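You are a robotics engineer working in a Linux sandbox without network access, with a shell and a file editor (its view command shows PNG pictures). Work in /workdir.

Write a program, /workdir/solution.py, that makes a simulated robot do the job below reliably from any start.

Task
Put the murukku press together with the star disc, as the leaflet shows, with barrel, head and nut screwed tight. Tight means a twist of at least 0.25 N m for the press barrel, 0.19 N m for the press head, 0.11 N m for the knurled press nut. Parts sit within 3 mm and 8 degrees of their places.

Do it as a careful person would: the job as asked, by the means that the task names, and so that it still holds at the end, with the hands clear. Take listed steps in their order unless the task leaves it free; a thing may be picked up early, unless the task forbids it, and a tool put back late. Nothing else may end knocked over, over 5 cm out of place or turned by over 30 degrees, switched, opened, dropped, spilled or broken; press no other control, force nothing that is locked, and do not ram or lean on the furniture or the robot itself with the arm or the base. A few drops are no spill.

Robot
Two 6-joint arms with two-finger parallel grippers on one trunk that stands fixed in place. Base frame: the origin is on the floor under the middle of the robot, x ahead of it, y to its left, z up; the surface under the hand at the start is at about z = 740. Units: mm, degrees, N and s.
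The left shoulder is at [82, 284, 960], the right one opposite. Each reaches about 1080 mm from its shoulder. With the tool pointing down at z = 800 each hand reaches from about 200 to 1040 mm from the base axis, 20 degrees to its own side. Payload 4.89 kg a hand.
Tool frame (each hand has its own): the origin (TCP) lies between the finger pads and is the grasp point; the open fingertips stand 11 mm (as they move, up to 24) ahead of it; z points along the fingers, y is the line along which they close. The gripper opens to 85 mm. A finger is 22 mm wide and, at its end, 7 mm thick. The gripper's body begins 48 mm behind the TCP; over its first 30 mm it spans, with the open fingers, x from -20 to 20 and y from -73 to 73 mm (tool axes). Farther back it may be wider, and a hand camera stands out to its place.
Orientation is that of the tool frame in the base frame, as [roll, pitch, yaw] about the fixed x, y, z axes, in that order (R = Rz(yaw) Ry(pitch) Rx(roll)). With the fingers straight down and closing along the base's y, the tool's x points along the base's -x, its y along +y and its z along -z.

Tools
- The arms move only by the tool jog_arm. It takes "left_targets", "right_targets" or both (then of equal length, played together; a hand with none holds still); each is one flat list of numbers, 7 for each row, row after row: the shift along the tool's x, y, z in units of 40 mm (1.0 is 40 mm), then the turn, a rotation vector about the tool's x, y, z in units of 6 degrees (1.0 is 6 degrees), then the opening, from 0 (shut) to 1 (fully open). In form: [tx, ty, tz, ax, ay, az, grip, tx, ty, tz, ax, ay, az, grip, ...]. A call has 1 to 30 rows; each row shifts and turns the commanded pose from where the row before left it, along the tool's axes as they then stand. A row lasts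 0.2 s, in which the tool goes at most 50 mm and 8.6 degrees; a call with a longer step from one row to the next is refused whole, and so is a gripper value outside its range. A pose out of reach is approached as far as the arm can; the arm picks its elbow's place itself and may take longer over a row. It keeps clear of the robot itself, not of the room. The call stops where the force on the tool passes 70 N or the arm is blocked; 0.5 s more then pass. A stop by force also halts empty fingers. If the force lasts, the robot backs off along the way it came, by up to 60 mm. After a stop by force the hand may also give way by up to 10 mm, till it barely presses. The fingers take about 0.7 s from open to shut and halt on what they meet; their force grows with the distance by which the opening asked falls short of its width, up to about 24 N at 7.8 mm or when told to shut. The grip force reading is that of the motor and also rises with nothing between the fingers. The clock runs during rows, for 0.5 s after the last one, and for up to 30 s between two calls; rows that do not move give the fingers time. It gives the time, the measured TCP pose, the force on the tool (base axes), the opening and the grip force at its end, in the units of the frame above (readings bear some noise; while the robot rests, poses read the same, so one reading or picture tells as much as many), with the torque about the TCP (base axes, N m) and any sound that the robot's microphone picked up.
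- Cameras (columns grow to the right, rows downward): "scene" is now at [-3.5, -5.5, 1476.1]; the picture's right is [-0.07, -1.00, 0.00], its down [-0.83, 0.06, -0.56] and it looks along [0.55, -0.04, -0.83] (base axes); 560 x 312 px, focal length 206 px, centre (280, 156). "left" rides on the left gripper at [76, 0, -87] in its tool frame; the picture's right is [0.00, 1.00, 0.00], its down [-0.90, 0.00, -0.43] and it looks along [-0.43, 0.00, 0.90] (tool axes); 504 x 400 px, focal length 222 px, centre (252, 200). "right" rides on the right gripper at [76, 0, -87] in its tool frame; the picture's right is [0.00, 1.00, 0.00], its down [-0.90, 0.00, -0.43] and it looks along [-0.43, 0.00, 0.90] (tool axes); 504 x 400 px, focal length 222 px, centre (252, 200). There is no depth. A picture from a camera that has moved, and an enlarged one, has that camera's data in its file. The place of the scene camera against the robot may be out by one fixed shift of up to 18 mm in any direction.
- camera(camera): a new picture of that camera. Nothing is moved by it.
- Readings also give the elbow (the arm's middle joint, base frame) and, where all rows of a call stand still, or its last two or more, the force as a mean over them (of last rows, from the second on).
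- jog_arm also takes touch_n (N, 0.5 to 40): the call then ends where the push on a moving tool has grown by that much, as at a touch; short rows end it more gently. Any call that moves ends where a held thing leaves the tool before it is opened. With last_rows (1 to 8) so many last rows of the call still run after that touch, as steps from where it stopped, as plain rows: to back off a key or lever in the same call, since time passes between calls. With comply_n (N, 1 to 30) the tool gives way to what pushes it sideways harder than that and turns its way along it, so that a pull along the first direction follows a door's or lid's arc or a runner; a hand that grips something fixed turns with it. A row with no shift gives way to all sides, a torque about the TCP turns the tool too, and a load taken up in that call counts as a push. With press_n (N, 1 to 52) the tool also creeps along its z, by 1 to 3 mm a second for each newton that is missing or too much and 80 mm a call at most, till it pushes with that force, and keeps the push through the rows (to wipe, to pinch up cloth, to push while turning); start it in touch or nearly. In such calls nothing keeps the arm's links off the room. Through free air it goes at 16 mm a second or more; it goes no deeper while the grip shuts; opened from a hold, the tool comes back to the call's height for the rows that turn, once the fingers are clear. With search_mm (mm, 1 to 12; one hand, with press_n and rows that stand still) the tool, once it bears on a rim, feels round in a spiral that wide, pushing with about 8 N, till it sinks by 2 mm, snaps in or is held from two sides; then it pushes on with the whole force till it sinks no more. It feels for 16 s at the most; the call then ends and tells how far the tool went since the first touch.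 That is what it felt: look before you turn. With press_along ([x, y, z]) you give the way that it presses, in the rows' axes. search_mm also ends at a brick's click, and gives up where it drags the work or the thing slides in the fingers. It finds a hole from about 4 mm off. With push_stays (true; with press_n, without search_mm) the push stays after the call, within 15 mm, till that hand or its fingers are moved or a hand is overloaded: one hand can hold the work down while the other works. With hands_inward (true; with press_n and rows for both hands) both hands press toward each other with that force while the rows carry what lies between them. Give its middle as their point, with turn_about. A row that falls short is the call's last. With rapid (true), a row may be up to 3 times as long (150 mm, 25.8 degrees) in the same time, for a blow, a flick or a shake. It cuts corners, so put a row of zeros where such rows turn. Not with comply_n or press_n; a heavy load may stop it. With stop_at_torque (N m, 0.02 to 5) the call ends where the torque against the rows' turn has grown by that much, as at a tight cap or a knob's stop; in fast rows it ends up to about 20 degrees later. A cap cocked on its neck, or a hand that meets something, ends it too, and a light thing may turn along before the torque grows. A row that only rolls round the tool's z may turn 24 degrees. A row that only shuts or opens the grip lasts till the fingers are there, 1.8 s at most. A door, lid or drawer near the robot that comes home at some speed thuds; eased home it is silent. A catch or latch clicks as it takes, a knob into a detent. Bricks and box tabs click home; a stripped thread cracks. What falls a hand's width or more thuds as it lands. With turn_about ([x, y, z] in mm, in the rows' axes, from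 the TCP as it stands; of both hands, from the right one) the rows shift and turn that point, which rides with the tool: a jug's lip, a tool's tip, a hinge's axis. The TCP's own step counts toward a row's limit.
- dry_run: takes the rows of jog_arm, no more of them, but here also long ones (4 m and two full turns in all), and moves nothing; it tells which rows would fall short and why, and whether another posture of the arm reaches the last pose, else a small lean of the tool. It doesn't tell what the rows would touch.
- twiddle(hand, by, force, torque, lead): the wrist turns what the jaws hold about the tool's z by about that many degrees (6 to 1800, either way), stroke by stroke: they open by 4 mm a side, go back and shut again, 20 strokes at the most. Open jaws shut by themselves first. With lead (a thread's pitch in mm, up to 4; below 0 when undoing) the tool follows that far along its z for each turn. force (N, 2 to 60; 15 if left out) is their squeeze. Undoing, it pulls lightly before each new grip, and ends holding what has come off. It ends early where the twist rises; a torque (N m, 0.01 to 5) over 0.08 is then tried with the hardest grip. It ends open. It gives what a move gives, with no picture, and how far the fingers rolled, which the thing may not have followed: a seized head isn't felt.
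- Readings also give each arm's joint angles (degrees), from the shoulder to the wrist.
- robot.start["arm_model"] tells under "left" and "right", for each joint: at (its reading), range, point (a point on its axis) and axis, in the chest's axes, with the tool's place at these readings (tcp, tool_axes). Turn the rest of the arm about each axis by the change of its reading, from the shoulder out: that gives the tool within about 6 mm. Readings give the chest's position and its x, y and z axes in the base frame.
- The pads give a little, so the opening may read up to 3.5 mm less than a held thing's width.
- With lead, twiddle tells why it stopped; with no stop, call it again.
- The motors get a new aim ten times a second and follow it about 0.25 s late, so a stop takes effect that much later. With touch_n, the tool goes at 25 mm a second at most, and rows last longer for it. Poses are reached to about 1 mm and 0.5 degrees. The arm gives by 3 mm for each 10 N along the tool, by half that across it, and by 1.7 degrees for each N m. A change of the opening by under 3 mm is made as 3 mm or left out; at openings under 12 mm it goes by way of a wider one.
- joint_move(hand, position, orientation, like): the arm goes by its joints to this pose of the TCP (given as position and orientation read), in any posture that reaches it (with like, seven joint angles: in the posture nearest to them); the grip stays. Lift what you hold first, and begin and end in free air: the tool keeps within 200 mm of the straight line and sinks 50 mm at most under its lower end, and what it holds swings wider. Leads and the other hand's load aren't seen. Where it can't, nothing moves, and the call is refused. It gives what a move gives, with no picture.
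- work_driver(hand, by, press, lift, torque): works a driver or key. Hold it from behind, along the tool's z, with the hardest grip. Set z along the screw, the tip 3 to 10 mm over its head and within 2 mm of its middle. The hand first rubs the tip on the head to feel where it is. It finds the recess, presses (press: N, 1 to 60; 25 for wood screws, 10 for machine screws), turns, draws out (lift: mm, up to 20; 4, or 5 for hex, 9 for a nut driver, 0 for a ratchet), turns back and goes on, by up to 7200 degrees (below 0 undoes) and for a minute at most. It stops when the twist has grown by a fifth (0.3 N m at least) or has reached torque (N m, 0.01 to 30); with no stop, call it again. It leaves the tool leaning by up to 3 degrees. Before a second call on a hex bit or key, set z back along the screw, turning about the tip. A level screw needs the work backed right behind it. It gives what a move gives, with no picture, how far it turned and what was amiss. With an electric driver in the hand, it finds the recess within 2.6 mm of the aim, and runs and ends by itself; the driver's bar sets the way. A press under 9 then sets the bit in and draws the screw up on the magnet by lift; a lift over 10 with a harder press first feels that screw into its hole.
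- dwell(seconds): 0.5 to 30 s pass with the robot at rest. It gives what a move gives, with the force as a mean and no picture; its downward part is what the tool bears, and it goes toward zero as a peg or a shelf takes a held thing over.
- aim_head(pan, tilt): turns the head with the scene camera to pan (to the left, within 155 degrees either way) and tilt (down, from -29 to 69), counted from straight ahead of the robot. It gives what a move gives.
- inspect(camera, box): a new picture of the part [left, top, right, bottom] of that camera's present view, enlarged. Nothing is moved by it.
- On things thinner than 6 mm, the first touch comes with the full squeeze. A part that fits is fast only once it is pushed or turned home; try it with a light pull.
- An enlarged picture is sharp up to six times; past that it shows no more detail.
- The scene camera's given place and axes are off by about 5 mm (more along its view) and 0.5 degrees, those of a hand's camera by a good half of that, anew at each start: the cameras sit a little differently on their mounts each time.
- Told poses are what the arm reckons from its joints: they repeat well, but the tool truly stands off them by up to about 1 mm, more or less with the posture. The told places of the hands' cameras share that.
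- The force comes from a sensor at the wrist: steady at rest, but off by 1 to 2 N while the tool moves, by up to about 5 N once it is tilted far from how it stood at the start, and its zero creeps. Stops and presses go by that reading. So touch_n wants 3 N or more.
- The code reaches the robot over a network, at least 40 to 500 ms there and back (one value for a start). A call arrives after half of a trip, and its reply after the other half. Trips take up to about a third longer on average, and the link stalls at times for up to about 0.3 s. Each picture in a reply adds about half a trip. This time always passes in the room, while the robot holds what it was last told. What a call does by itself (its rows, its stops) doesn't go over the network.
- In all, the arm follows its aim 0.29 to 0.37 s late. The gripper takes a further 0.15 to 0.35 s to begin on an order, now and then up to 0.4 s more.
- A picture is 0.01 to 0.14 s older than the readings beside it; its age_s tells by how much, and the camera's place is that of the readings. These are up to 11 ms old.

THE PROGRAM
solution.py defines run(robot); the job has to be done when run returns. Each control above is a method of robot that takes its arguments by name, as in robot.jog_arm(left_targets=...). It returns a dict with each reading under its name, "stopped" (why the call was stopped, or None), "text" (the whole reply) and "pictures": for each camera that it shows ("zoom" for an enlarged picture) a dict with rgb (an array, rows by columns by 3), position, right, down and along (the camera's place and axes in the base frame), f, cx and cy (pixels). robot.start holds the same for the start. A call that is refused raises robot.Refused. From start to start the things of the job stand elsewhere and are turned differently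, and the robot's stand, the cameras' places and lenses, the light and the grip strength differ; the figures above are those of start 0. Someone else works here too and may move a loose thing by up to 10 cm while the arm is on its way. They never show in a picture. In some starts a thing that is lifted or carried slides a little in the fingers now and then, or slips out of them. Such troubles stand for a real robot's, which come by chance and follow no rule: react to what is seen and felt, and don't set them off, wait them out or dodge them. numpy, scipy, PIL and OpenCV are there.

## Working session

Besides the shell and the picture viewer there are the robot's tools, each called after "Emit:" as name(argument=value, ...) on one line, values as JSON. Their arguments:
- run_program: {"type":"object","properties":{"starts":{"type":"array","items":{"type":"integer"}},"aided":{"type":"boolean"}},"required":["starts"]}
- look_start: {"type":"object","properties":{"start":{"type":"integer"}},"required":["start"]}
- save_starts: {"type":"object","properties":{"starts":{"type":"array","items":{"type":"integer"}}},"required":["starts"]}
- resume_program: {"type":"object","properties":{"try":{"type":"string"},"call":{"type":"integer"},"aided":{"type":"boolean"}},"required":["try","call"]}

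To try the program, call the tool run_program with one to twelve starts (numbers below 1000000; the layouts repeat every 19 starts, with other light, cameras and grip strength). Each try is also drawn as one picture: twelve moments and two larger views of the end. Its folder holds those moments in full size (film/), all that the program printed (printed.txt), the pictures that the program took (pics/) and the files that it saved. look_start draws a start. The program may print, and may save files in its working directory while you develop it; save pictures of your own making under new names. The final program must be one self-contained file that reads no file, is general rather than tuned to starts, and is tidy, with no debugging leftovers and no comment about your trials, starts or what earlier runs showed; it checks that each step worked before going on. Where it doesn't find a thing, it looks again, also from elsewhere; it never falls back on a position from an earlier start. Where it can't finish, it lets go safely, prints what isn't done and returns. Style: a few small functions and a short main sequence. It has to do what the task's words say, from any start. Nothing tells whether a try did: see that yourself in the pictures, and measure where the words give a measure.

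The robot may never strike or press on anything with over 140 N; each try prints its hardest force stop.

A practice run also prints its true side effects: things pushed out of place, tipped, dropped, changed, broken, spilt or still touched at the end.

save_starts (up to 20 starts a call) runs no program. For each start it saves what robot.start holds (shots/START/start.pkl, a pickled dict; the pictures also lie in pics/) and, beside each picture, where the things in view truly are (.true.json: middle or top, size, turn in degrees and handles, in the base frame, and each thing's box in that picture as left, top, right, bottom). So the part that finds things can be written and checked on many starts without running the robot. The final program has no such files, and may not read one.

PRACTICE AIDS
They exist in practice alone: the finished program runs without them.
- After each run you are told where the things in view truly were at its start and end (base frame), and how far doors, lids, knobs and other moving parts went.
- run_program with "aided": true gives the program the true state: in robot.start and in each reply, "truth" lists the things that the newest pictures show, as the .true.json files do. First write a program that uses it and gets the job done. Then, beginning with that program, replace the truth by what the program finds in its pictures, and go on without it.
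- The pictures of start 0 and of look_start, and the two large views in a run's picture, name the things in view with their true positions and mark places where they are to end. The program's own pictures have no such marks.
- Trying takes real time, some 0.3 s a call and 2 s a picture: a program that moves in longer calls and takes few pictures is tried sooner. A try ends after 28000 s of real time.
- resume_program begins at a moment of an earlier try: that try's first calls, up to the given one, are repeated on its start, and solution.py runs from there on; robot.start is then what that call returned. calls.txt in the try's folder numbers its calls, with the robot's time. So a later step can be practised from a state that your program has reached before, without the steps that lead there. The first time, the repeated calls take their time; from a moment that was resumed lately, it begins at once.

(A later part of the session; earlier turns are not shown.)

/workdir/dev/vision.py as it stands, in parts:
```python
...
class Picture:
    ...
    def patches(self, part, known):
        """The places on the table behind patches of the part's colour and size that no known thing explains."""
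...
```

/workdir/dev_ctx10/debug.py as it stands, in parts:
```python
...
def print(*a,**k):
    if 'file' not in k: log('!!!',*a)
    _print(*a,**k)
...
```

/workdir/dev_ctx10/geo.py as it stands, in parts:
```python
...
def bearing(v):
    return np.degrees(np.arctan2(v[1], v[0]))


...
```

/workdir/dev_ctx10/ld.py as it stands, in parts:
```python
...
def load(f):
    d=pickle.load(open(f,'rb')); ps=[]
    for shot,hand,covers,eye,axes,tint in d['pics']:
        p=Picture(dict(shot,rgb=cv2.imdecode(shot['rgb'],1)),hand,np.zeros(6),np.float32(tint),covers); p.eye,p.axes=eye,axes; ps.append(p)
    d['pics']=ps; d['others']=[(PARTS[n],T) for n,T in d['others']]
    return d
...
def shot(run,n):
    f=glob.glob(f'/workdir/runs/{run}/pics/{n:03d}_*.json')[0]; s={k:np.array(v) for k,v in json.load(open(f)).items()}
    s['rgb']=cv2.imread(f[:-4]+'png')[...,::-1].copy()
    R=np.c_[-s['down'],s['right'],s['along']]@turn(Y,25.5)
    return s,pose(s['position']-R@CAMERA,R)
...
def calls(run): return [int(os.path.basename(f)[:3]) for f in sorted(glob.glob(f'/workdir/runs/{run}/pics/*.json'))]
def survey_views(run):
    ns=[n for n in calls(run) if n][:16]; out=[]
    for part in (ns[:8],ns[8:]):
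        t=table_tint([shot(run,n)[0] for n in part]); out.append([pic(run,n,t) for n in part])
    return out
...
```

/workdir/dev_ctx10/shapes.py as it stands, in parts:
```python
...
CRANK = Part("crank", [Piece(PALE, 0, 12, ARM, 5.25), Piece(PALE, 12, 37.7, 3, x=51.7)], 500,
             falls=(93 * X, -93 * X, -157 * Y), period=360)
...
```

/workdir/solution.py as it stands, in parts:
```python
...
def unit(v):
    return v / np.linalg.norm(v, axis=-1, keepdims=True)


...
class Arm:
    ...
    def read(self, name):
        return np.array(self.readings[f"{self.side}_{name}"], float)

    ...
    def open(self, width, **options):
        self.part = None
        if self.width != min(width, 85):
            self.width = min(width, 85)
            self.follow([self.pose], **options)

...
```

Emit:
run_program(starts=[77,78,79,80])

```text
start 77: the program ran to its end; ended at 1514 s after 876 calls; force stops 0; side effects: none; picture: runs/061_start77/film.png
truly, at the start (base frame, mm): press ring middle [389.0, 6.0, 749.0], turned -58.0 degrees; star disc middle [299.0, 239.0, 758.0], turned 88.0 degrees; press piston middle [507.0, 131.0, 763.0], turned 26.0 degrees; press crank middle [367.0, -385.0, 767.0], turned -43.0 degrees; crank grip middle [541.0, -384.0, 762.0], turned -49.0 degrees; press barrel middle [500.0, 207.0, 772.0], turned -111.0 degrees; press head middle [375.0, 292.0, 765.0], turned 113.0 degrees; knurled press nut middle [455.0, -377.0, 757.0], turned 95.0 degrees; murukku press leaflet middle [751.0, 145.0, 873.0], turned -86.0 degrees; towel middle [698.0, -214.0, 763.0], its own corners [[757.0, -232.0, 741.0], [728.0, -309.0, 741.0], [728.0, -298.0, 750.0], [732.0, -98.0, 741.0]], 23% lying open; press disc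 board middle [384.0, 236.0, 748.0], turned -92.0 degrees; ribbon disc middle [302.0, 329.0, 758.0], turned 88.0 degrees; press crank board middle [412.0, -368.0, 744.0], turned -109.0 degrees; sieve disc middle [296.0, 149.0, 758.0], turned 88.0 degrees
truly, at the end (base frame, mm): press ring middle [431.0, -13.0, 749.0], turned -14.0 degrees; press piston middle [431.0, -13.0, 761.0], turned -86.0 degrees; press crank middle [435.0, -37.0, 909.0], turned -81.0 degrees; crank grip middle [440.0, -64.0, 916.0], turned -48.0 degrees; press barrel middle [431.0, -13.0, 791.0], turned 102.0 degrees; press head middle [431.0, -13.0, 869.0], turned -43.0 degrees; knurled press nut middle [431.0, -13.0, 914.0], turned -16.0 degrees; press crank board middle [412.0, -368.0, 744.0], turned -109.0 degrees; press disc board middle [384.0, 236.0, 748.0], turned -92.0 degrees; ribbon disc middle [302.0, 329.0, 758.0], turned 88.0 degrees; sieve disc middle [296.0, 149.0, 758.0], turned 88.0 degrees; towel middle [698.0, -214.0, 763.0], its own corners [[757.0, -232.0, 741.0], [728.0, -309.0, 741.0], [728.0, -298.0, 750.0], [732.0, -98.0, 741.0]], 23% lying open; murukku press leaflet middle [751.0, 145.0, 873.0], turned -86.0 degrees
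fit_part (crank): the crank has been moved
Done.

start 78: the program ran to its end; ended at 1209 s after 802 calls; force stops 0; side effects: none; picture: runs/061_start78/film.png
truly, at the start (base frame, mm): press ring middle [678.0, 42.0, 749.0], turned -92.0 degrees; star disc middle [590.0, 293.0, 758.0], turned 89.0 degrees; press piston middle [832.0, 175.0, 761.0], turned 91.0 degrees; press crank middle [712.0, -311.0, 767.0], turned 124.0 degrees; press washer middle [679.0, 241.0, 757.0], turned 89.0 degrees; crank grip middle [529.0, -321.0, 762.0], turned -76.0 degrees; press barrel middle [769.0, 300.0, 772.0], turned -34.0 degrees; press head middle [687.0, 341.0, 765.0], turned -41.0 degrees; knurled press nut middle [625.0, -342.0, 757.0], turned 163.0 degrees; ribbon disc middle [593.0, 383.0, 758.0], turned 89.0 degrees; press disc board middle [675.0, 291.0, 748.0], turned -91.0 degrees; press crank board middle [673.0, -319.0, 744.0], turned -106.0 degrees; sieve disc middle [588.0, 203.0, 758.0], turned 89.0 degrees; towel middle [948.0, -164.0, 763.0], its own corners [[1007.0, -182.0, 741.0], [978.0, -259.0, 741.0], [978.0, -248.0, 750.0], [982.0, -48.0, 741.0]], 23% lying open
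truly, at the end (base frame, mm): press ring middle [726.0, 41.0, 749.0], turned -158.0 degrees; star disc middle [726.0, 41.0, 745.0], turned 27.0 degrees; press piston middle [726.0, 40.0, 761.0], turned -118.0 degrees; press crank middle [732.0, 18.0, 909.0], turned -77.0 degrees; press washer middle [727.0, 41.0, 903.0], turned -88.0 degrees; crank grip middle [738.0, -9.0, 916.0], turned -74.0 degrees; press barrel middle [726.0, 41.0, 791.0], turned 98.0 degrees; press head middle [726.0, 41.0, 869.0], turned -65.0 degrees; ribbon disc middle [593.0, 383.0, 758.0], turned 89.0 degrees; sieve disc middle [588.0, 203.0, 758.0], turned 89.0 degrees; press crank board middle [673.0, -319.0, 744.0], turned -106.0 degrees; press disc board middle [675.0, 291.0, 748.0], turned -91.0 degrees
set_ring (ring): the ring is not where it was put
Done.

start 79: the program ran to its end; ended at 1339 s after 851 calls; force stops 0; side effects: none; picture: runs/061_start79/film.png
truly, at the start (base frame, mm): press ring middle [479.0, -92.0, 749.0], turned 150.0 degrees; star disc middle [345.0, 185.0, 758.0], turned 90.0 degrees; press piston middle [428.0, 32.0, 760.0], turned 134.0 degrees; press crank middle [373.0, -491.0, 759.0], turned 27.0 degrees; crank grip middle [436.0, -480.0, 754.0], turned 106.0 degrees; press barrel middle [522.0, 244.0, 772.0], turned 136.0 degrees; press head middle [243.0, 66.0, 761.0], turned 99.0 degrees; knurled press nut middle [468.0, -353.0, 757.0], turned -82.0 degrees; towel middle [698.0, -264.0, 763.0], its own corners [[757.0, -281.0, 741.0], [728.0, -358.0, 741.0], [728.0, -348.0, 750.0], [732.0, -147.0, 741.0]], 23% lying open; murukku press leaflet middle [731.0, 146.0, 873.0], turned -98.0 degrees; press crank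 board middle [409.0, -368.0, 744.0], turned -95.0 degrees; press disc board middle [430.0, 185.0, 748.0], turned -90.0 degrees; ribbon disc middle [345.0, 275.0, 758.0], turned 90.0 degrees; sieve disc middle [345.0, 95.0, 758.0], turned 90.0 degrees
truly, at the end (base frame, mm): press ring middle [481.0, -64.0, 749.0], turned 119.0 degrees; press crank middle [483.0, -87.0, 909.0], turned -85.0 degrees; crank grip middle [486.0, -115.0, 916.0], turned 107.0 degrees; press barrel middle [481.0, -64.0, 791.0], turned 38.0 degrees; press head middle [481.0, -64.0, 869.0], turned -136.0 degrees; knurled press nut middle [481.0, -64.0, 914.0], turned 164.0 degrees; press crank board middle [409.0, -368.0, 744.0], turned -95.0 degrees; press disc board middle [430.0, 185.0, 748.0], turned -90.0 degrees; ribbon disc middle [345.0, 275.0, 758.0], turned 90.0 degrees; sieve disc middle [345.0, 95.0, 758.0], turned 90.0 degrees; towel middle [698.0, -264.0, 763.0], its own corners [[757.0, -281.0, 741.0], [728.0, -358.0, 741.0], [728.0, -348.0, 750.0], [732.0, -147.0, 741.0]], 23% lying open; murukku press leaflet middle [731.0, 146.0, 873.0], turned -98.0 degrees
Done.

start 80: the program ran to its end; ended at 1266 s after 789 calls; force stops 0; side effects: none; picture: runs/061_start80/film.png
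truly, at the start (base frame, mm): press ring middle [507.0, 4.0, 749.0], turned -122.0 degrees; star disc middle [374.0, 288.0, 758.0], turned 95.0 degrees; press piston middle [443.0, 198.0, 763.0], turned -169.0 degrees; press crank middle [402.0, -248.0, 767.0], turned 60.0 degrees; press washer middle [468.0, 245.0, 757.0], turned 95.0 degrees; crank grip middle [599.0, -299.0, 762.0], turned -172.0 degrees; press barrel middle [547.0, 311.0, 772.0], turned 42.0 degrees; press head middle [463.0, 364.0, 765.0], turned 59.0 degrees; knurled press nut middle [327.0, -305.0, 757.0], turned -71.0 degrees; murukku press leaflet middle [758.0, 232.0, 873.0], turned -93.0 degrees; press disc board middle [459.0, 295.0, 748.0], turned -85.0 degrees; press crank board middle [459.0, -294.0, 744.0], turned -80.0 degrees; towel middle [748.0, -164.0, 763.0], its own corners [[807.0, -182.0, 741.0], [778.0, -259.0, 741.0], [778.0, -248.0, 750.0], [782.0, -48.0, 741.0]], 23% lying open; ribbon disc middle [367.0, 377.0, 758.0], turned 95.0 degrees; sieve disc middle [382.0, 198.0, 758.0], turned 95.0 degrees
truly, at the end (base frame, mm): press ring middle [506.0, 37.0, 749.0], turned -153.0 degrees; press piston middle [505.0, 37.0, 761.0], turned -8.0 degrees; press crank middle [509.0, 14.0, 909.0], turned -84.0 degrees; press washer middle [507.0, 38.0, 903.0], turned 144.0 degrees; crank grip middle [512.0, -14.0, 916.0], turned -172.0 degrees; press barrel middle [506.0, 37.0, 791.0], turned 14.0 degrees; press head middle [506.0, 37.0, 869.0], turned -46.0 degrees; knurled press nut middle [506.0, 37.0, 914.0], turned -179.0 degrees; press crank board middle [459.0, -294.0, 744.0], turned -80.0 degrees; press disc board middle [459.0, 295.0, 748.0], turned -85.0 degrees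; ribbon disc middle [367.0, 377.0, 758.0], turned 95.0 degrees; sieve disc middle [382.0, 198.0, 758.0], turned 95.0 degrees; murukku press leaflet middle [758.0, 232.0, 873.0], turned -93.0 degrees; towel middle [748.0, -164.0, 763.0], its own corners [[807.0, -182.0, 741.0], [778.0, -259.0, 741.0], [778.0, -248.0, 750.0], [782.0, -48.0, 741.0]], 23% lying open
fit_part (piston): the left hand closed to 0 mm instead of 16 mm
Done.
```

```bash
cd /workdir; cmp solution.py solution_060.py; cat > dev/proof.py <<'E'
exec(open('/workdir/dev/ld.py').read())
# proof.py run:x,y ... -> per start: disc in ring, piston in barrel, washer on crank, last two pictures
rows=[]
for a in sys.argv[1:]:
    run,xy=a.split(':'); site=np.array(eval(xy),float); ns=[n for n in calls(run) if n]
    C=[l.split() for l in open(f'runs/{run}/calls.txt')]; idx=[i for i,c in enumerate(C) if c[3]=='inspect']; groups={}
    for k,n in enumerate(ns):
        if k and idx[k]==idx[k-1]+1:
            j={q:np.array(v) for q,v in json.load(open(glob.glob(f'runs/{run}/pics/{n:03d}_*.json')[0])).items()}
            if j['f']<300: continue
            ray=j['along']+j['right']*(252-j['cx'])/j['f']+j['down']*(200-j['cy'])/j['f']; p=j['position']
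            for name,z in ('disc',745),('piston',761),('washer',904),('nut',912):
                if np.linalg.norm(np.cross(np.r_[site,z]-p,unit(ray)))<7: groups.setdefault(name,[]).append(n)
    print(run,groups,ns[-4:])
E
python dev/proof.py 061_start77:431,-13 061_start78:726,41 061_start79:481,-64
```

```text
061_start77 {'disc': [129, 133, 145, 148, 209, 212, 302, 305, 330, 333, 468, 471], 'piston': [148, 209, 302, 305, 330, 468, 471], 'washer': [678, 681, 722, 728, 739, 742, 769, 775, 786, 789, 869, 872, 908, 912], 'nut': [678, 681, 739, 742, 769, 786, 789, 869, 872, 908, 912]} [923, 924, 926, 927]
061_start78 {'disc': [195, 198, 213, 414, 417], 'piston': [297, 414, 417], 'washer': [596, 641, 647, 659, 662, 688, 694, 706, 709, 792, 795, 831, 835], 'nut': [641, 659, 662, 706, 709, 792, 795, 831, 835]} [847, 848, 850, 851]
061_start79 {'disc': [128, 132, 296, 299, 467], 'piston': [342, 422, 425, 467], 'washer': [649, 652, 694, 700, 712, 715, 741, 747, 758, 762, 845, 848, 883, 887], 'nut': [715, 758, 762, 845, 848, 883, 887]} [899, 900, 902, 903]
```

```bash
cd /workdir && cat > /tmp/b.py <<'E'
exec(open('/workdir/dev/ld.py').read())
rows=[]
for run,ns in ('061_start77',(305,471,742,872,927)),('061_start78',(198,417,662,795,851)),('061_start79',(299,467,715,848,903)):
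    ims=[]
    for n in ns:
        s,h=shot(run,n); im=(255*(s['rgb'][...,::-1]/255.)**.7).astype(np.uint8); im=cv2.resize(im,(360,286)); cv2.putText(im,run[-2:]+' #%d'%n,(5,20),0,.6,(0,255,0),2); ims.append(im)
    rows.append(np.hstack(ims))
cv2.imwrite('/tmp/o.png',np.vstack(rows))
E
python /tmp/b.py
```

```text
(no output)
```

View /tmp/o.png

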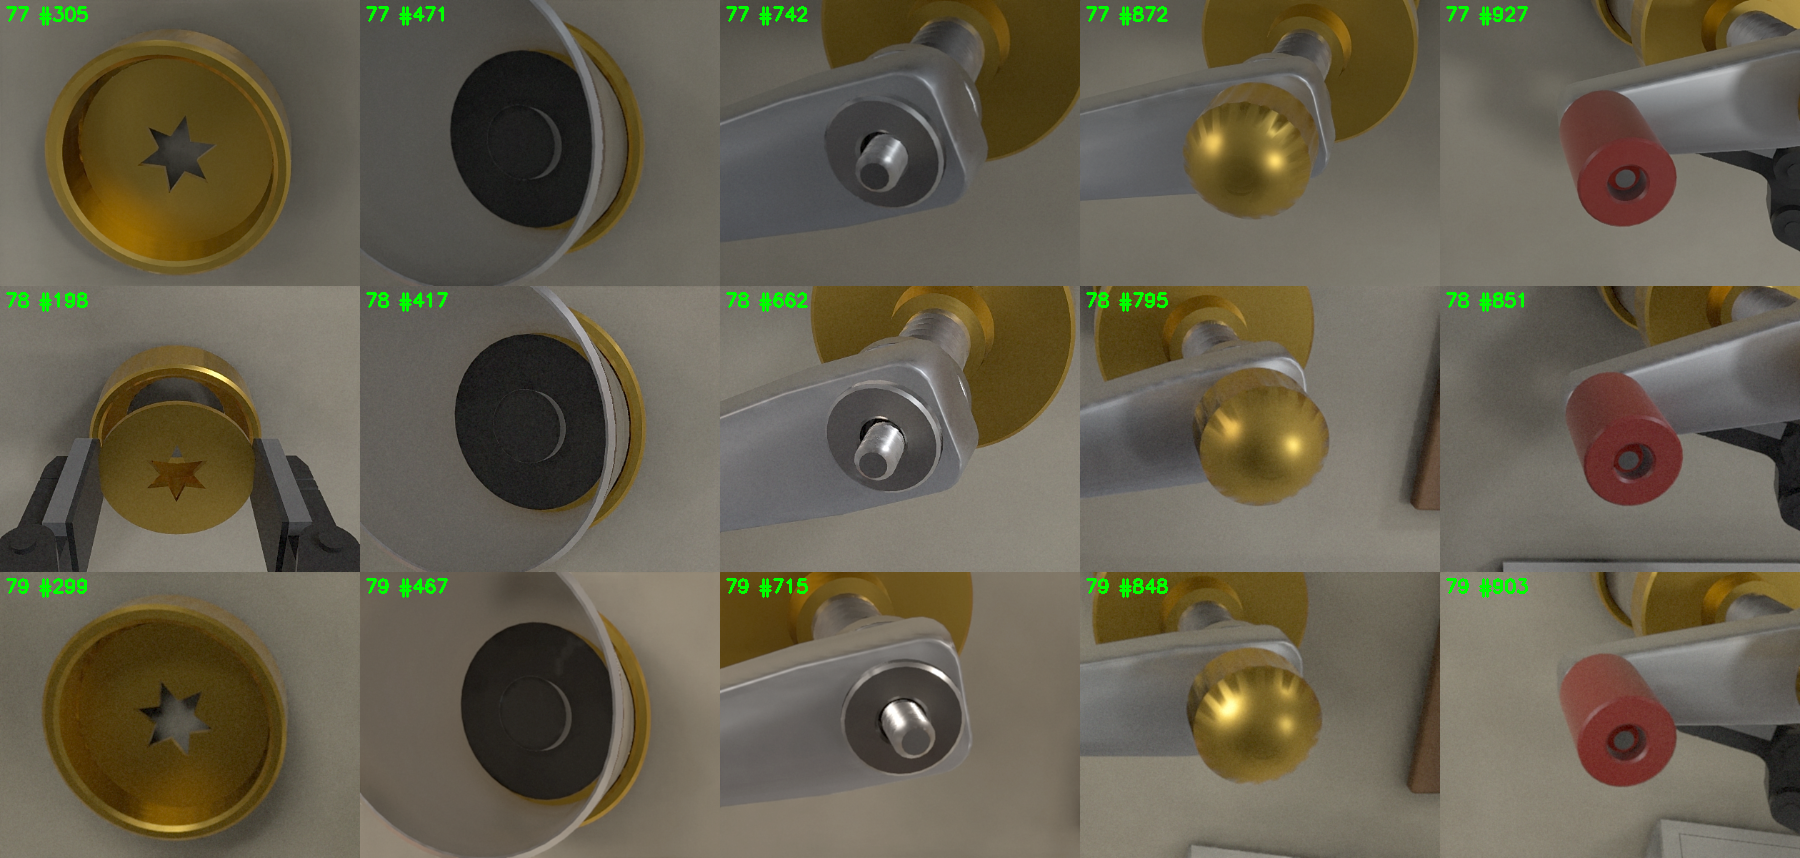

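```bash
cd /workdir && cat > /tmp/b.py <<'E'
exec(open('/workdir/dev/ld.py').read())
run='061_start80'
C=[l.split() for l in open(f'runs/{run}/calls.txt')]
ins=[c for c in C if c[3]=='inspect']
ns=[n for n in calls(run) if n]
for n,c in zip(ns,ins):
    if 310<n<440:
        s,h=shot(run,n); ray=s['along']+s['right']*(252-s['cx'])/s['f']+s['down']*(200-s['cy'])/s['f']; p=s['position']
        print(n,c[1],h[:3,3].round(),'f %.0f'%s['f'],'at',(p+ray*(760-p[2])/ray[2])[:2].round())
E
python /tmp/b.py
```

```text
311 457.4 [529.   9. 862.] f 526 at [513.  44.]
313 459.4 [529.  69. 862.] f 663 at [513.  33.]
314 460.0 [529.  69. 862.] f 526 at [512.  33.]
320 466.9 [464. 228. 830.] f 222 at [463. 228.]
321 467.4 [464. 228. 830.] f 673 at [438. 197.]
323 469.3 [463. 168. 830.] f 222 at [462. 168.]
324 469.8 [463. 168. 830.] f 673 at [439. 199.]
331 477.6 [442. 199. 830.] f 925 at [443. 200.]
343 494.2 [528.   9. 976.] f 372 at [500.  38.]
345 496.2 [529.  69. 976.] f 370 at [499.  41.]
352 504.9 [467. 229. 830.] f 222 at [466. 229.]
353 505.4 [467. 229. 830.] f 678 at [442. 199.]
356 507.2 [467. 169. 831.] f 222 at [466. 169.]
357 507.6 [467. 169. 831.] f 682 at [441. 199.]
361 514.4 [522. 158. 830.] f 222 at [521. 158.]
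362 514.8 [522. 158. 831.] f 708 at [494. 188.]
364 516.6 [522. 218. 831.] f 222 at [521. 218.]
365 517.0 [522. 218. 831.] f 711 at [494. 189.]
372 527.0 [496. 191. 829.] f 916 at [496. 191.]
381 539.0 [504.  38. 912.] f 746 at [579.  38.]
382 539.6 [504.  38. 912.] f 772 at [529.  40.]
384 541.8 [504.  39. 892.] f 746 at [568.  39.]
385 542.3 [504.  39. 892.] f 700 at [532.  39.]
395 559.3 [580.  69. 862.] f 673 at [502.  39.]
396 559.9 [580.  69. 862.] f 906 at [503.  38.]
398 562.0 [580.   8. 861.] f 670 at [502.  39.]
400 562.6 [580.   8. 861.] f 903 at [502.  39.]
404 566.9 [487. 338. 832.] f 222 at [486. 337.]
405 567.3 [487. 338. 832.] f 423 at [461. 369.]
407 569.3 [486. 398. 833.] f 222 at [486. 399.]
408 569.7 [486. 398. 833.] f 427 at [461. 367.]
415 577.8 [459. 362. 812.] f 468 at [460. 364.]
435 616.0 [475. -43. 856.] f 222 at [483. -35.]
436 616.4 [475. -43. 856.] f 442 at [438. -31.]
438 618.4 [434.  -0. 856.] f 222 at [442.   8.]
439 618.9 [434.  -0. 856.] f 440 at [444. -37.]
```

Emit:
run_program(starts=[81,82,83,84,85,86,87])

```text
start 81: the program ran to its end; ended at 1199 s after 863 calls; force stops 0; side effects: none; picture: runs/062_start81/film.png
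truly, at the start (base frame, mm): press ring middle [566.0, -28.0, 749.0], turned -78.0 degrees; star disc middle [477.0, 287.0, 758.0], turned 92.0 degrees; press piston middle [620.0, 226.0, 763.0], turned 92.0 degrees; press crank middle [568.0, -276.0, 767.0], turned -38.0 degrees; press washer middle [569.0, 240.0, 757.0], turned 92.0 degrees; crank grip middle [698.0, -296.0, 762.0], turned 166.0 degrees; press barrel middle [641.0, 296.0, 772.0], turned -77.0 degrees; press head middle [674.0, 373.0, 765.0], turned -65.0 degrees; knurled press nut middle [489.0, -333.0, 757.0], turned 35.0 degrees; press crank board middle [574.0, -288.0, 744.0], turned -98.0 degrees; ribbon disc middle [474.0, 377.0, 758.0], turned 92.0 degrees; press disc board middle [562.0, 290.0, 748.0], turned -88.0 degrees; murukku press leaflet middle [854.0, 223.0, 873.0], turned -86.0 degrees; towel middle [848.0, -164.0, 763.0], its own corners [[907.0, -182.0, 741.0], [878.0, -259.0, 741.0], [878.0, -248.0, 750.0], [882.0, -48.0, 741.0]], 23% lying open; sieve disc middle [480.0, 197.0, 758.0], turned 92.0 degrees
truly, at the end (base frame, mm): press ring middle [613.0, 36.0, 749.0], turned 29.0 degrees; star disc middle [613.0, 35.0, 745.0], turned -163.0 degrees; press piston middle [612.0, 35.0, 761.0], turned 47.0 degrees; press crank middle [616.0, 12.0, 909.0], turned -82.0 degrees; press washer middle [613.0, 36.0, 903.0], turned 146.0 degrees; crank grip middle [619.0, -15.0, 916.0], turned 167.0 degrees; press barrel middle [613.0, 36.0, 791.0], turned -156.0 degrees; press head middle [613.0, 36.0, 869.0], turned 100.0 degrees; knurled press nut middle [613.0, 36.0, 914.0], turned -79.0 degrees; ribbon disc middle [474.0, 377.0, 758.0], turned 92.0 degrees; press crank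 board middle [574.0, -288.0, 744.0], turned -98.0 degrees; press disc board middle [562.0, 290.0, 748.0], turned -88.0 degrees; sieve disc middle [480.0, 197.0, 758.0], turned 92.0 degrees; murukku press leaflet middle [854.0, 223.0, 873.0], turned -86.0 degrees; towel middle [848.0, -164.0, 763.0], its own corners [[907.0, -182.0, 741.0], [878.0, -259.0, 741.0], [878.0, -248.0, 750.0], [882.0, -48.0, 741.0]], 23% lying open
fit_part (barrel): the barrel slipped out of the fingers
fit_part (barrel): the barrel slipped out of the fingers
Done.

start 82: the program ran to its end; ended at 1716 s after 947 calls; force stops 0; side effects: none; picture: runs/062_start82/film.png
truly, at the start (base frame, mm): press ring middle [463.0, -30.0, 749.0], turned -88.0 degrees; star disc middle [358.0, 232.0, 758.0], turned 92.0 degrees; press piston middle [519.0, 162.0, 763.0], turned -67.0 degrees; press crank middle [499.0, -443.0, 759.0], turned 110.0 degrees; crank grip middle [287.0, -292.0, 762.0], turned 13.0 degrees; press barrel middle [541.0, 261.0, 772.0], turned -95.0 degrees; press head middle [441.0, 251.0, 765.0], turned -110.0 degrees; knurled press nut middle [497.0, -281.0, 757.0], turned 83.0 degrees; towel middle [698.0, -214.0, 763.0], its own corners [[757.0, -232.0, 741.0], [728.0, -309.0, 741.0], [728.0, -298.0, 750.0], [732.0, -98.0, 741.0]], 23% lying open; murukku press leaflet middle [745.0, 170.0, 873.0], turned -87.0 degrees; press crank board middle [435.0, -284.0, 744.0], turned -75.0 degrees; press disc board middle [443.0, 236.0, 748.0], turned -88.0 degrees; ribbon disc middle [355.0, 322.0, 758.0], turned 92.0 degrees
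truly, at the end (base frame, mm): press ring middle [493.0, -14.0, 749.0], turned -172.0 degrees; press piston middle [492.0, -14.0, 761.0], turned 47.0 degrees; press crank middle [499.0, -443.0, 759.0], turned 110.0 degrees; crank grip middle [287.0, -292.0, 762.0], turned 13.0 degrees; press barrel middle [493.0, -14.0, 791.0], turned -112.0 degrees; press head middle [493.0, -14.0, 869.0], turned -90.0 degrees; knurled press nut middle [497.0, -281.0, 757.0], turned 83.0 degrees; press crank board middle [435.0, -284.0, 744.0], turned -75.0 degrees; press disc board middle [443.0, 236.0, 748.0], turned -88.0 degrees; ribbon disc middle [355.0, 322.0, 758.0], turned 92.0 degrees; sieve disc middle [362.0, 142.0, 758.0], turned 92.0 degrees; towel middle [698.0, -214.0, 763.0], its own corners [[757.0, -232.0, 741.0], [728.0, -309.0, 741.0], [728.0, -298.0, 750.0], [732.0, -98.0, 741.0]], 23% lying open; murukku press leaflet middle [745.0, 170.0, 873.0], turned -87.0 degrees
fit_part (crank): the crank is not where it was seen
fit_part (crank): the crank is not where it was seen
fit_part (crank): the crank is not where it was seen
fit_part (crank): the crank is not where it was seen
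fit_part (crank): the crank is not where it was seen
fit_part (crank): the crank is not where it was seen
fit_part (crank): the crank is not where it was seen
Not done: fit_part (crank), fit_part (washer), fit_part (nut), screw (nut), fit_part (grip)

start 83: the program ran to its end; ended at 1316 s after 917 calls; force stops 0; side effects: none; picture: runs/062_start83/film.png
truly, at the start (base frame, mm): press ring middle [485.0, -46.0, 749.0], turned 12.0 degrees; star disc middle [345.0, 235.0, 758.0], turned 90.0 degrees; press piston middle [452.0, 82.0, 760.0], turned 3.0 degrees; press crank middle [483.0, -454.0, 759.0], turned 16.0 degrees; press washer middle [435.0, 185.0, 757.0], turned 90.0 degrees; crank grip middle [410.0, -283.0, 762.0], turned 105.0 degrees; press barrel middle [563.0, 208.0, 772.0], turned -108.0 degrees; press head middle [476.0, 340.0, 765.0], turned 93.0 degrees; knurled press nut middle [342.0, -279.0, 757.0], turned -144.0 degrees; towel middle [698.0, -214.0, 763.0], its own corners [[757.0, -232.0, 741.0], [728.0, -309.0, 741.0], [728.0, -298.0, 750.0], [732.0, -98.0, 741.0]], 23% lying open; press disc board middle [430.0, 235.0, 748.0], turned -90.0 degrees; murukku press leaflet middle [754.0, 163.0, 873.0], turned -91.0 degrees; press crank board middle [446.0, -325.0, 744.0], turned -93.0 degrees; sieve disc middle [345.0, 145.0, 758.0], turned 90.0 degrees; ribbon disc middle [345.0, 325.0, 758.0], turned 90.0 degrees
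truly, at the end (base frame, mm): press ring middle [479.0, -19.0, 749.0], turned -164.0 degrees; star disc middle [479.0, -19.0, 745.0], turned -87.0 degrees; press piston middle [479.0, -20.0, 761.0], turned -166.0 degrees; press crank middle [478.0, -42.0, 909.0], turned -92.0 degrees; press washer middle [479.0, -18.0, 903.0], turned 136.0 degrees; crank grip middle [477.0, -70.0, 916.0], turned 106.0 degrees; press barrel middle [479.0, -19.0, 791.0], turned -158.0 degrees; press head middle [479.0, -19.0, 869.0], turned -139.0 degrees; knurled press nut middle [479.0, -19.0, 913.0], turned 107.0 degrees; press crank board middle [446.0, -325.0, 744.0], turned -93.0 degrees; press disc board middle [430.0, 235.0, 748.0], turned -90.0 degrees; ribbon disc middle [345.0, 325.0, 758.0], turned 90.0 degrees; sieve disc middle [345.0, 145.0, 758.0], turned 90.0 degrees; towel middle [698.0, -214.0, 763.0], its own corners [[757.0, -232.0, 741.0], [728.0, -309.0, 741.0], [728.0, -298.0, 750.0], [732.0, -98.0, 741.0]], 23% lying open; murukku press leaflet middle [754.0, 163.0, 873.0], turned -91.0 degrees
set_ring (ring): the ring is not where it was put
Done.

start 84: the program ran to its end; ended at 1321 s after 749 calls; force stops 0; side effects: none; picture: runs/062_start84/film.png
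truly, at the start (base frame, mm): press ring middle [514.0, -28.0, 749.0], turned -117.0 degrees; star disc middle [362.0, 282.0, 758.0], turned 93.0 degrees; press piston middle [517.0, 190.0, 763.0], turned 0.0 degrees; press crank middle [371.0, -410.0, 759.0], turned -74.0 degrees; press washer middle [454.0, 236.0, 757.0], turned 93.0 degrees; crank grip middle [420.0, -323.0, 762.0], turned -67.0 degrees; press barrel middle [576.0, 335.0, 772.0], turned 129.0 degrees; press head middle [469.0, 364.0, 765.0], turned 116.0 degrees; knurled press nut middle [490.0, -315.0, 757.0], turned -71.0 degrees; press crank board middle [463.0, -321.0, 744.0], turned -108.0 degrees; towel middle [748.0, -164.0, 763.0], its own corners [[807.0, -182.0, 741.0], [778.0, -259.0, 741.0], [778.0, -248.0, 750.0], [782.0, -48.0, 741.0]], 23% lying open; press disc board middle [446.0, 286.0, 748.0], turned -87.0 degrees; murukku press leaflet middle [762.0, 199.0, 873.0], turned -93.0 degrees; ribbon disc middle [357.0, 372.0, 758.0], turned 93.0 degrees; sieve disc middle [366.0, 192.0, 758.0], turned 93.0 degrees
truly, at the end (base frame, mm): press ring middle [491.0, 28.0, 749.0], turned -1.0 degrees; star disc middle [491.0, 28.0, 745.0], turned -155.0 degrees; press piston middle [491.0, 28.0, 761.0], turned -43.0 degrees; press crank middle [496.0, 5.0, 909.0], turned -80.0 degrees; press washer middle [492.0, 29.0, 903.0], turned 35.0 degrees; crank grip middle [501.0, -23.0, 916.0], turned -70.0 degrees; press barrel middle [491.0, 28.0, 791.0], turned -164.0 degrees; press head middle [491.0, 28.0, 869.0], turned 92.0 degrees; knurled press nut middle [491.0, 28.0, 914.0], turned 158.0 degrees; press crank board middle [463.0, -321.0, 744.0], turned -108.0 degrees;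 press disc board middle [446.0, 286.0, 748.0], turned -87.0 degrees; ribbon disc middle [357.0, 372.0, 758.0], turned 93.0 degrees; sieve disc middle [366.0, 192.0, 758.0], turned 93.0 degrees; towel middle [748.0, -164.0, 763.0], its own corners [[807.0, -182.0, 741.0], [778.0, -259.0, 741.0], [778.0, -248.0, 750.0], [782.0, -48.0, 741.0]], 23% lying open; murukku press leaflet middle [762.0, 199.0, 873.0], turned -93.0 degrees
Done.

start 85: the program ran to its end; ended at 1395 s after 862 calls; force stops 0; side effects: none; picture: runs/062_start85/film.png
truly, at the start (base frame, mm): press ring middle [397.0, -209.0, 749.0], turned -29.0 degrees; star disc middle [327.0, 142.0, 758.0], turned 86.0 degrees; press piston middle [555.0, 273.0, 761.0], turned 131.0 degrees; press crank middle [266.0, -374.0, 764.0], turned -125.0 degrees; press washer middle [413.0, 86.0, 757.0], turned 86.0 degrees; crank grip middle [595.0, -509.0, 754.0], turned -82.0 degrees; press barrel middle [495.0, 112.0, 772.0], turned 130.0 degrees; press head middle [410.0, 220.0, 765.0], turned 161.0 degrees; knurled press nut middle [528.0, -526.0, 749.0], turned 37.0 degrees; murukku press leaflet middle [771.0, 42.0, 873.0], turned -95.0 degrees; press disc board middle [412.0, 136.0, 748.0], turned -94.0 degrees; sieve disc middle [321.0, 52.0, 758.0], turned 86.0 degrees; press crank board middle [433.0, -392.0, 744.0], turned -85.0 degrees; towel middle [698.0, -314.0, 763.0], its own corners [[757.0, -331.0, 741.0], [728.0, -408.0, 741.0], [728.0, -398.0, 750.0], [732.0, -197.0, 741.0]], 23% lying open; ribbon disc middle [333.0, 232.0, 758.0], turned 86.0 degrees
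truly, at the end (base frame, mm): press ring middle [456.0, -109.0, 749.0], turned 87.0 degrees; press piston middle [456.0, -108.0, 761.0], turned 152.0 degrees; press crank middle [459.0, -132.0, 909.0], turned -85.0 degrees; press washer middle [457.0, -108.0, 903.0], turned 159.0 degrees; crank grip middle [461.0, -160.0, 916.0], turned -81.0 degrees; press barrel middle [456.0, -109.0, 791.0], turned -151.0 degrees; press head middle [456.0, -109.0, 869.0], turned 167.0 degrees; knurled press nut middle [456.0, -109.0, 913.0], turned -73.0 degrees; press crank board middle [433.0, -392.0, 744.0], turned -85.0 degrees; press disc board middle [412.0, 136.0, 748.0], turned -94.0 degrees; ribbon disc middle [333.0, 232.0, 758.0], turned 86.0 degrees; sieve disc middle [321.0, 52.0, 758.0], turned 86.0 degrees; towel middle [698.0, -314.0, 763.0], its own corners [[757.0, -331.0, 741.0], [728.0, -408.0, 741.0], [728.0, -398.0, 750.0], [732.0, -197.0, 741.0]], 23% lying open; murukku press leaflet middle [771.0, 42.0, 873.0], turned -95.0 degrees
Done.

start 86: the program ran to its end; ended at 1420 s after 772 calls; force stops 0; side effects: none; picture: runs/062_start86/film.png
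truly, at the start (base frame, mm): press ring middle [517.0, -47.0, 749.0], turned 132.0 degrees; star disc middle [395.0, 285.0, 758.0], turned 90.0 degrees; press piston middle [604.0, 185.0, 763.0], turned 110.0 degrees; press crank middle [513.0, -333.0, 767.0], turned -84.0 degrees; press washer middle [485.0, 235.0, 757.0], turned 90.0 degrees; crank grip middle [636.0, -339.0, 754.0], turned -153.0 degrees; press barrel middle [600.0, 260.0, 772.0], turned -166.0 degrees; press head middle [504.0, 347.0, 765.0], turned -36.0 degrees; knurled press nut middle [400.0, -275.0, 757.0], turned 97.0 degrees; murukku press leaflet middle [782.0, 201.0, 873.0], turned -90.0 degrees; towel middle [748.0, -164.0, 763.0], its own corners [[807.0, -181.0, 741.0], [778.0, -258.0, 741.0], [778.0, -248.0, 750.0], [782.0, -47.0, 741.0]], 23% lying open; press disc board middle [480.0, 285.0, 748.0], turned -90.0 degrees; press crank board middle [457.0, -293.0, 744.0], turned -70.0 degrees; ribbon disc middle [395.0, 375.0, 758.0], turned 90.0 degrees; sieve disc middle [395.0, 195.0, 758.0], turned 90.0 degrees
truly, at the end (base frame, mm): press ring middle [532.0, 40.0, 749.0], turned 76.0 degrees; press piston middle [531.0, 40.0, 761.0], turned -92.0 degrees; press crank middle [533.0, 17.0, 909.0], turned -87.0 degrees; press washer middle [532.0, 41.0, 903.0], turned 144.0 degrees; crank grip middle [534.0, -12.0, 916.0], turned -153.0 degrees; press barrel middle [532.0, 40.0, 791.0], turned 57.0 degrees; press head middle [532.0, 40.0, 869.0], turned -47.0 degrees; knurled press nut middle [532.0, 40.0, 913.0], turned -13.0 degrees; press crank board middle [457.0, -293.0, 744.0], turned -70.0 degrees; press disc board middle [480.0, 285.0, 748.0], turned -90.0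 degrees; ribbon disc middle [395.0, 375.0, 758.0], turned 90.0 degrees; sieve disc middle [395.0, 195.0, 758.0], turned 90.0 degrees; towel middle [748.0, -164.0, 763.0], its own corners [[807.0, -181.0, 741.0], [778.0, -258.0, 741.0], [778.0, -248.0, 750.0], [782.0, -47.0, 741.0]], 23% lying open; murukku press leaflet middle [782.0, 201.0, 873.0], turned -90.0 degrees
Done.

start 87: the program ran to its end; ended at 1981 s after 1199 calls; force stops 0; side effects: none; picture: runs/062_start87/film.png
truly, at the start (base frame, mm): press ring middle [586.0, -10.0, 749.0], turned 24.0 degrees; star disc middle [433.0, 284.0, 758.0], turned 92.0 degrees; press piston middle [631.0, 142.0, 761.0], turned -135.0 degrees; press crank middle [468.0, -228.0, 766.0], turned -124.0 degrees; press washer middle [524.0, 237.0, 757.0], turned 92.0 degrees; crank grip middle [506.0, -335.0, 762.0], turned -106.0 degrees; press barrel middle [616.0, 345.0, 772.0], turned -42.0 degrees; press head middle [520.0, 310.0, 765.0], turned 97.0 degrees; knurled press nut middle [673.0, -378.0, 757.0], turned 126.0 degrees; murukku press leaflet middle [827.0, 217.0, 873.0], turned -93.0 degrees; press disc board middle [518.0, 287.0, 748.0], turned -88.0 degrees; ribbon disc middle [431.0, 374.0, 758.0], turned 92.0 degrees; press crank board middle [532.0, -307.0, 744.0], turned -95.0 degrees; sieve disc middle [435.0, 194.0, 758.0], turned 92.0 degrees; towel middle [798.0, -164.0, 763.0], its own corners [[857.0, -182.0, 741.0], [828.0, -259.0, 741.0], [828.0, -248.0, 750.0], [832.0, -48.0, 741.0]], 23% lying open
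truly, at the end (base frame, mm): press ring middle [563.0, 34.0, 749.0], turned -49.0 degrees; press piston middle [563.0, 33.0, 761.0], turned 102.0 degrees; press crank middle [566.0, 11.0, 909.0], turned -81.0 degrees; press washer middle [563.0, 35.0, 903.0], turned -25.0 degrees; crank grip middle [571.0, -17.0, 916.0], turned -24.0 degrees; press barrel middle [563.0, 34.0, 791.0], turned 18.0 degrees; press head middle [563.0, 34.0, 869.0], turned 123.0 degrees; knurled press nut middle [563.0, 34.0, 914.0], turned 13.0 degrees; ribbon disc middle [431.0, 374.0, 758.0], turned 92.0 degrees; press crank board middle [532.0, -307.0, 744.0], turned -95.0 degrees; press disc board middle [518.0, 287.0, 748.0], turned -88.0 degrees; sieve disc middle [435.0, 194.0, 758.0], turned 92.0 degrees; towel middle [798.0, -164.0, 763.0], its own corners [[857.0, -182.0, 741.0], [828.0, -259.0, 741.0], [828.0, -248.0, 750.0], [832.0, -48.0, 741.0]], 23% lying open; murukku press leaflet middle [827.0, 217.0, 873.0], turned -93.0 degrees
fit_part (barrel): the barrel slipped out of the fingers
fit_part (barrel): the barrel slipped out of the fingers
fit_part (barrel): the barrel slipped out of the fingers
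fit_part (head): the head slipped out of the fingers
fit_part (nut): the nut slipped out of the fingers
fit_part (grip): the grip slipped out of the fingers
Done.
```

```bash
cd /workdir; cat > dev/lsp.py <<'E'
exec(open('/workdir/dev/ld.py').read())
run,lo,hi=sys.argv[1],int(sys.argv[2]),int(sys.argv[3])
ins=[c for c in (l.split() for l in open(f'runs/{run}/calls.txt')) if c[3]=='inspect']
for n,c in zip([n for n in calls(run) if n],ins):
    if lo<=n<=hi:
        s,h=shot(run,n); ray=s['along']+s['right']*(252-s['cx'])/s['f']+s['down']*(200-s['cy'])/s['f']; p=s['position']
        print(n,'#'+c[0],c[1],h[:3,3].round(),'az %.0f'%bearing(h[:3,0]),'f %.0f'%s['f'],'at',(p+ray*(760-p[2])/ray[2])[:2].round())
E
cat > dev/see.py <<'E'
exec(open('/workdir/dev/ld.py').read())
run=sys.argv[1]; ims=[]
for n in map(int,sys.argv[2:]):
    s,h=shot(run,n); im=cv2.resize((255*(s['rgb'][...,::-1]/255.)**.8).astype(np.uint8),(420,333)); cv2.putText(im,str(n),(5,20),0,.7,(0,255,0),2); ims.append(im)
ims+=[ims[0]*0]*(-len(ims)%4)
cv2.imwrite('/tmp/o.png',np.vstack([np.hstack(ims[i:i+4]) for i in range(0,len(ims),4)]))
E
python dev/lsp.py 062_start82 470 720 | awk '$NF ~ /^-[34]/' | head -24
```

```text
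506 #480 638.4 [420. -52. 856.] az -135 f 222 at [428. -44.]
538 #531 744.4 [515.  15. 946.] az 180 f 495 at [531. -34.]
616 #579 811.1 [517.  19. 940.] az -180 f 495 at [530. -33.]
668 #625 856.6 [ 669. -203. 1020.] az 180 f 370 at [ 682. -351.]
671 #628 858.4 [ 579. -254. 1021.] az 180 f 370 at [ 561. -401.]
674 #635 894.3 [ 479. -205. 1021.] az 180 f 370 at [ 415. -358.]
677 #638 896.0 [ 400. -255. 1021.] az 180 f 370 at [ 313. -408.]
```

```bash
cd /workdir && python dev/lsp.py 062_start82 617 652; python dev/t_survey.py runs/062_start82
```

```text
623 #583 816.3 [207.   2. 830.] az 180 f 222 at [206.   2.]
624 #584 816.5 [207.   2. 830.] az 180 f 532 at [180. -27.]
626 #586 817.9 [207. -59. 831.] az -180 f 222 at [207. -59.]
627 #587 818.1 [207. -59. 831.] az -180 f 538 at [180. -29.]
631 #591 823.0 [207. -57. 830.] az 180 f 222 at [206. -58.]
632 #592 823.2 [207. -57. 830.] az 180 f 532 at [180. -29.]
634 #594 824.6 [208.   2. 831.] az 180 f 222 at [207.   2.]
635 #595 824.8 [208.   1. 831.] az 180 f 535 at [180. -28.]
639 #601 835.1 [208.   2. 830.] az -180 f 222 at [207.   2.]
640 #603 836.5 [208.   2. 830.] az -180 f 532 at [180. -28.]
642 #607 843.6 [206. -59. 831.] az 180 f 222 at [206. -58.]
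643 #608 843.8 [206. -58. 831.] az 180 f 538 at [180. -29.]
650 #610 846.3 [518. -42. 976.] az 180 f 365 at [490. -14.]
652 #611 846.4 [517.  17. 976.] az -180 f 364 at [490. -10.]
062 82 -0.28 -0.38 le 0.43 -21 ri 60/0   st 42/0   he 30/0     ba 40/12  pi 81/8   cr  0/11! nu 33/0   gr 41/10  wa 60/11  69s
```

```bash
cd /workdir && python dev/lsp.py 062_start82 1 26 | tail -10; python dev/see.py 062_start82 14 17 20 23 668 671 674 623
```

```text
12 #11 7.5 [ 400.  166. 1020.] az -180 f 370 at [314.  11.]
13 #12 7.7 [ 400.  166. 1021.] az -180 f 370 at [313. 319.]
15 #14 9.4 [ 669. -204. 1021.] az 180 f 370 at [ 682. -352.]
16 #15 9.5 [ 669. -204. 1021.] az 180 f 370 at [682. -56.]
19 #17 11.2 [ 579. -253. 1020.] az -180 f 370 at [ 560. -403.]
20 #18 11.3 [ 579. -253. 1020.] az -180 f 370 at [ 560. -107.]
22 #20 12.9 [ 479. -204. 1021.] az 180 f 370 at [ 417. -354.]
23 #21 13.0 [ 480. -204. 1021.] az 180 f 370 at [417. -52.]
25 #23 14.7 [ 400. -254. 1021.] az 180 f 370 at [ 312. -408.]
26 #24 14.8 [ 400. -254. 1021.] az 180 f 370 at [ 313. -100.]Traceback (most recent call last):
  File "/workdir/dev/see.py", line 4, in <module>
    s,h=shot(run,n); im=cv2.resize((255*(s['rgb'][...,::-1]/255.)**.8).astype(np.uint8),(420,333)); cv2.putText(im,str(n),(5,20),0,.7,(0,255,0),2); ims.append(im)
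        ~~~~^^^^^^^
  File "<string>", line 15, in shot
IndexError: list index out of range
```

View /tmp/o.png

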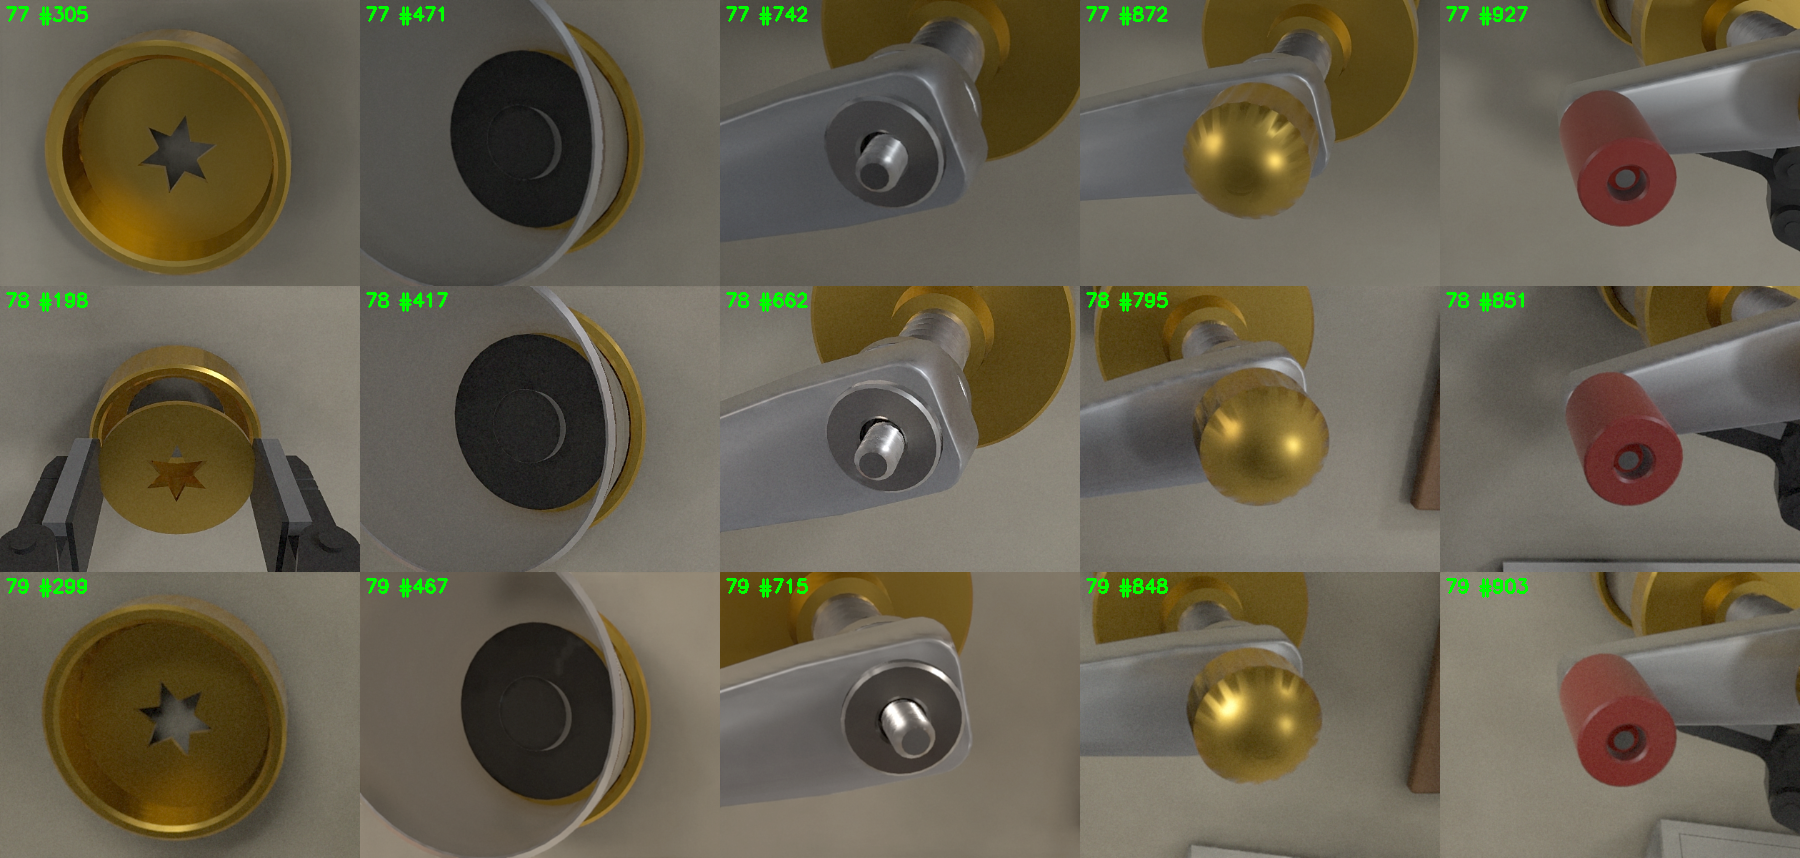

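```bash
cd /workdir && cat > /tmp/b.py <<'E'
exec(open('/workdir/dev/ld.py').read())
run='062_start82'
views=survey_views(run); ims=[]
for p in views[1][0::2]:
    print(p.patches(CRANK,[]).round().tolist())
    im=p.shot['rgb'][...,::-1].copy()
    m=cv2.cvtColor((p.colours[2]*255).astype(np.uint8),cv2.COLOR_GRAY2BGR)
    ims.append(cv2.resize(np.vstack([im,m]),(420,666)))
cv2.imwrite('/tmp/o.png',np.hstack(ims))
E
python /tmp/b.py
```

```text
[[665.0, -227.0, 760.0], [671.0, -161.0, 760.0], [676.0, -192.0, 760.0], [702.0, -256.0, 760.0], [715.0, -156.0, 760.0], [737.0, -242.0, 760.0], [821.0, -273.0, 760.0]]
[[470.0, -199.0, 760.0], [677.0, -222.0, 760.0], [691.0, -185.0, 760.0], [715.0, -247.0, 760.0]]
[]
[]
```

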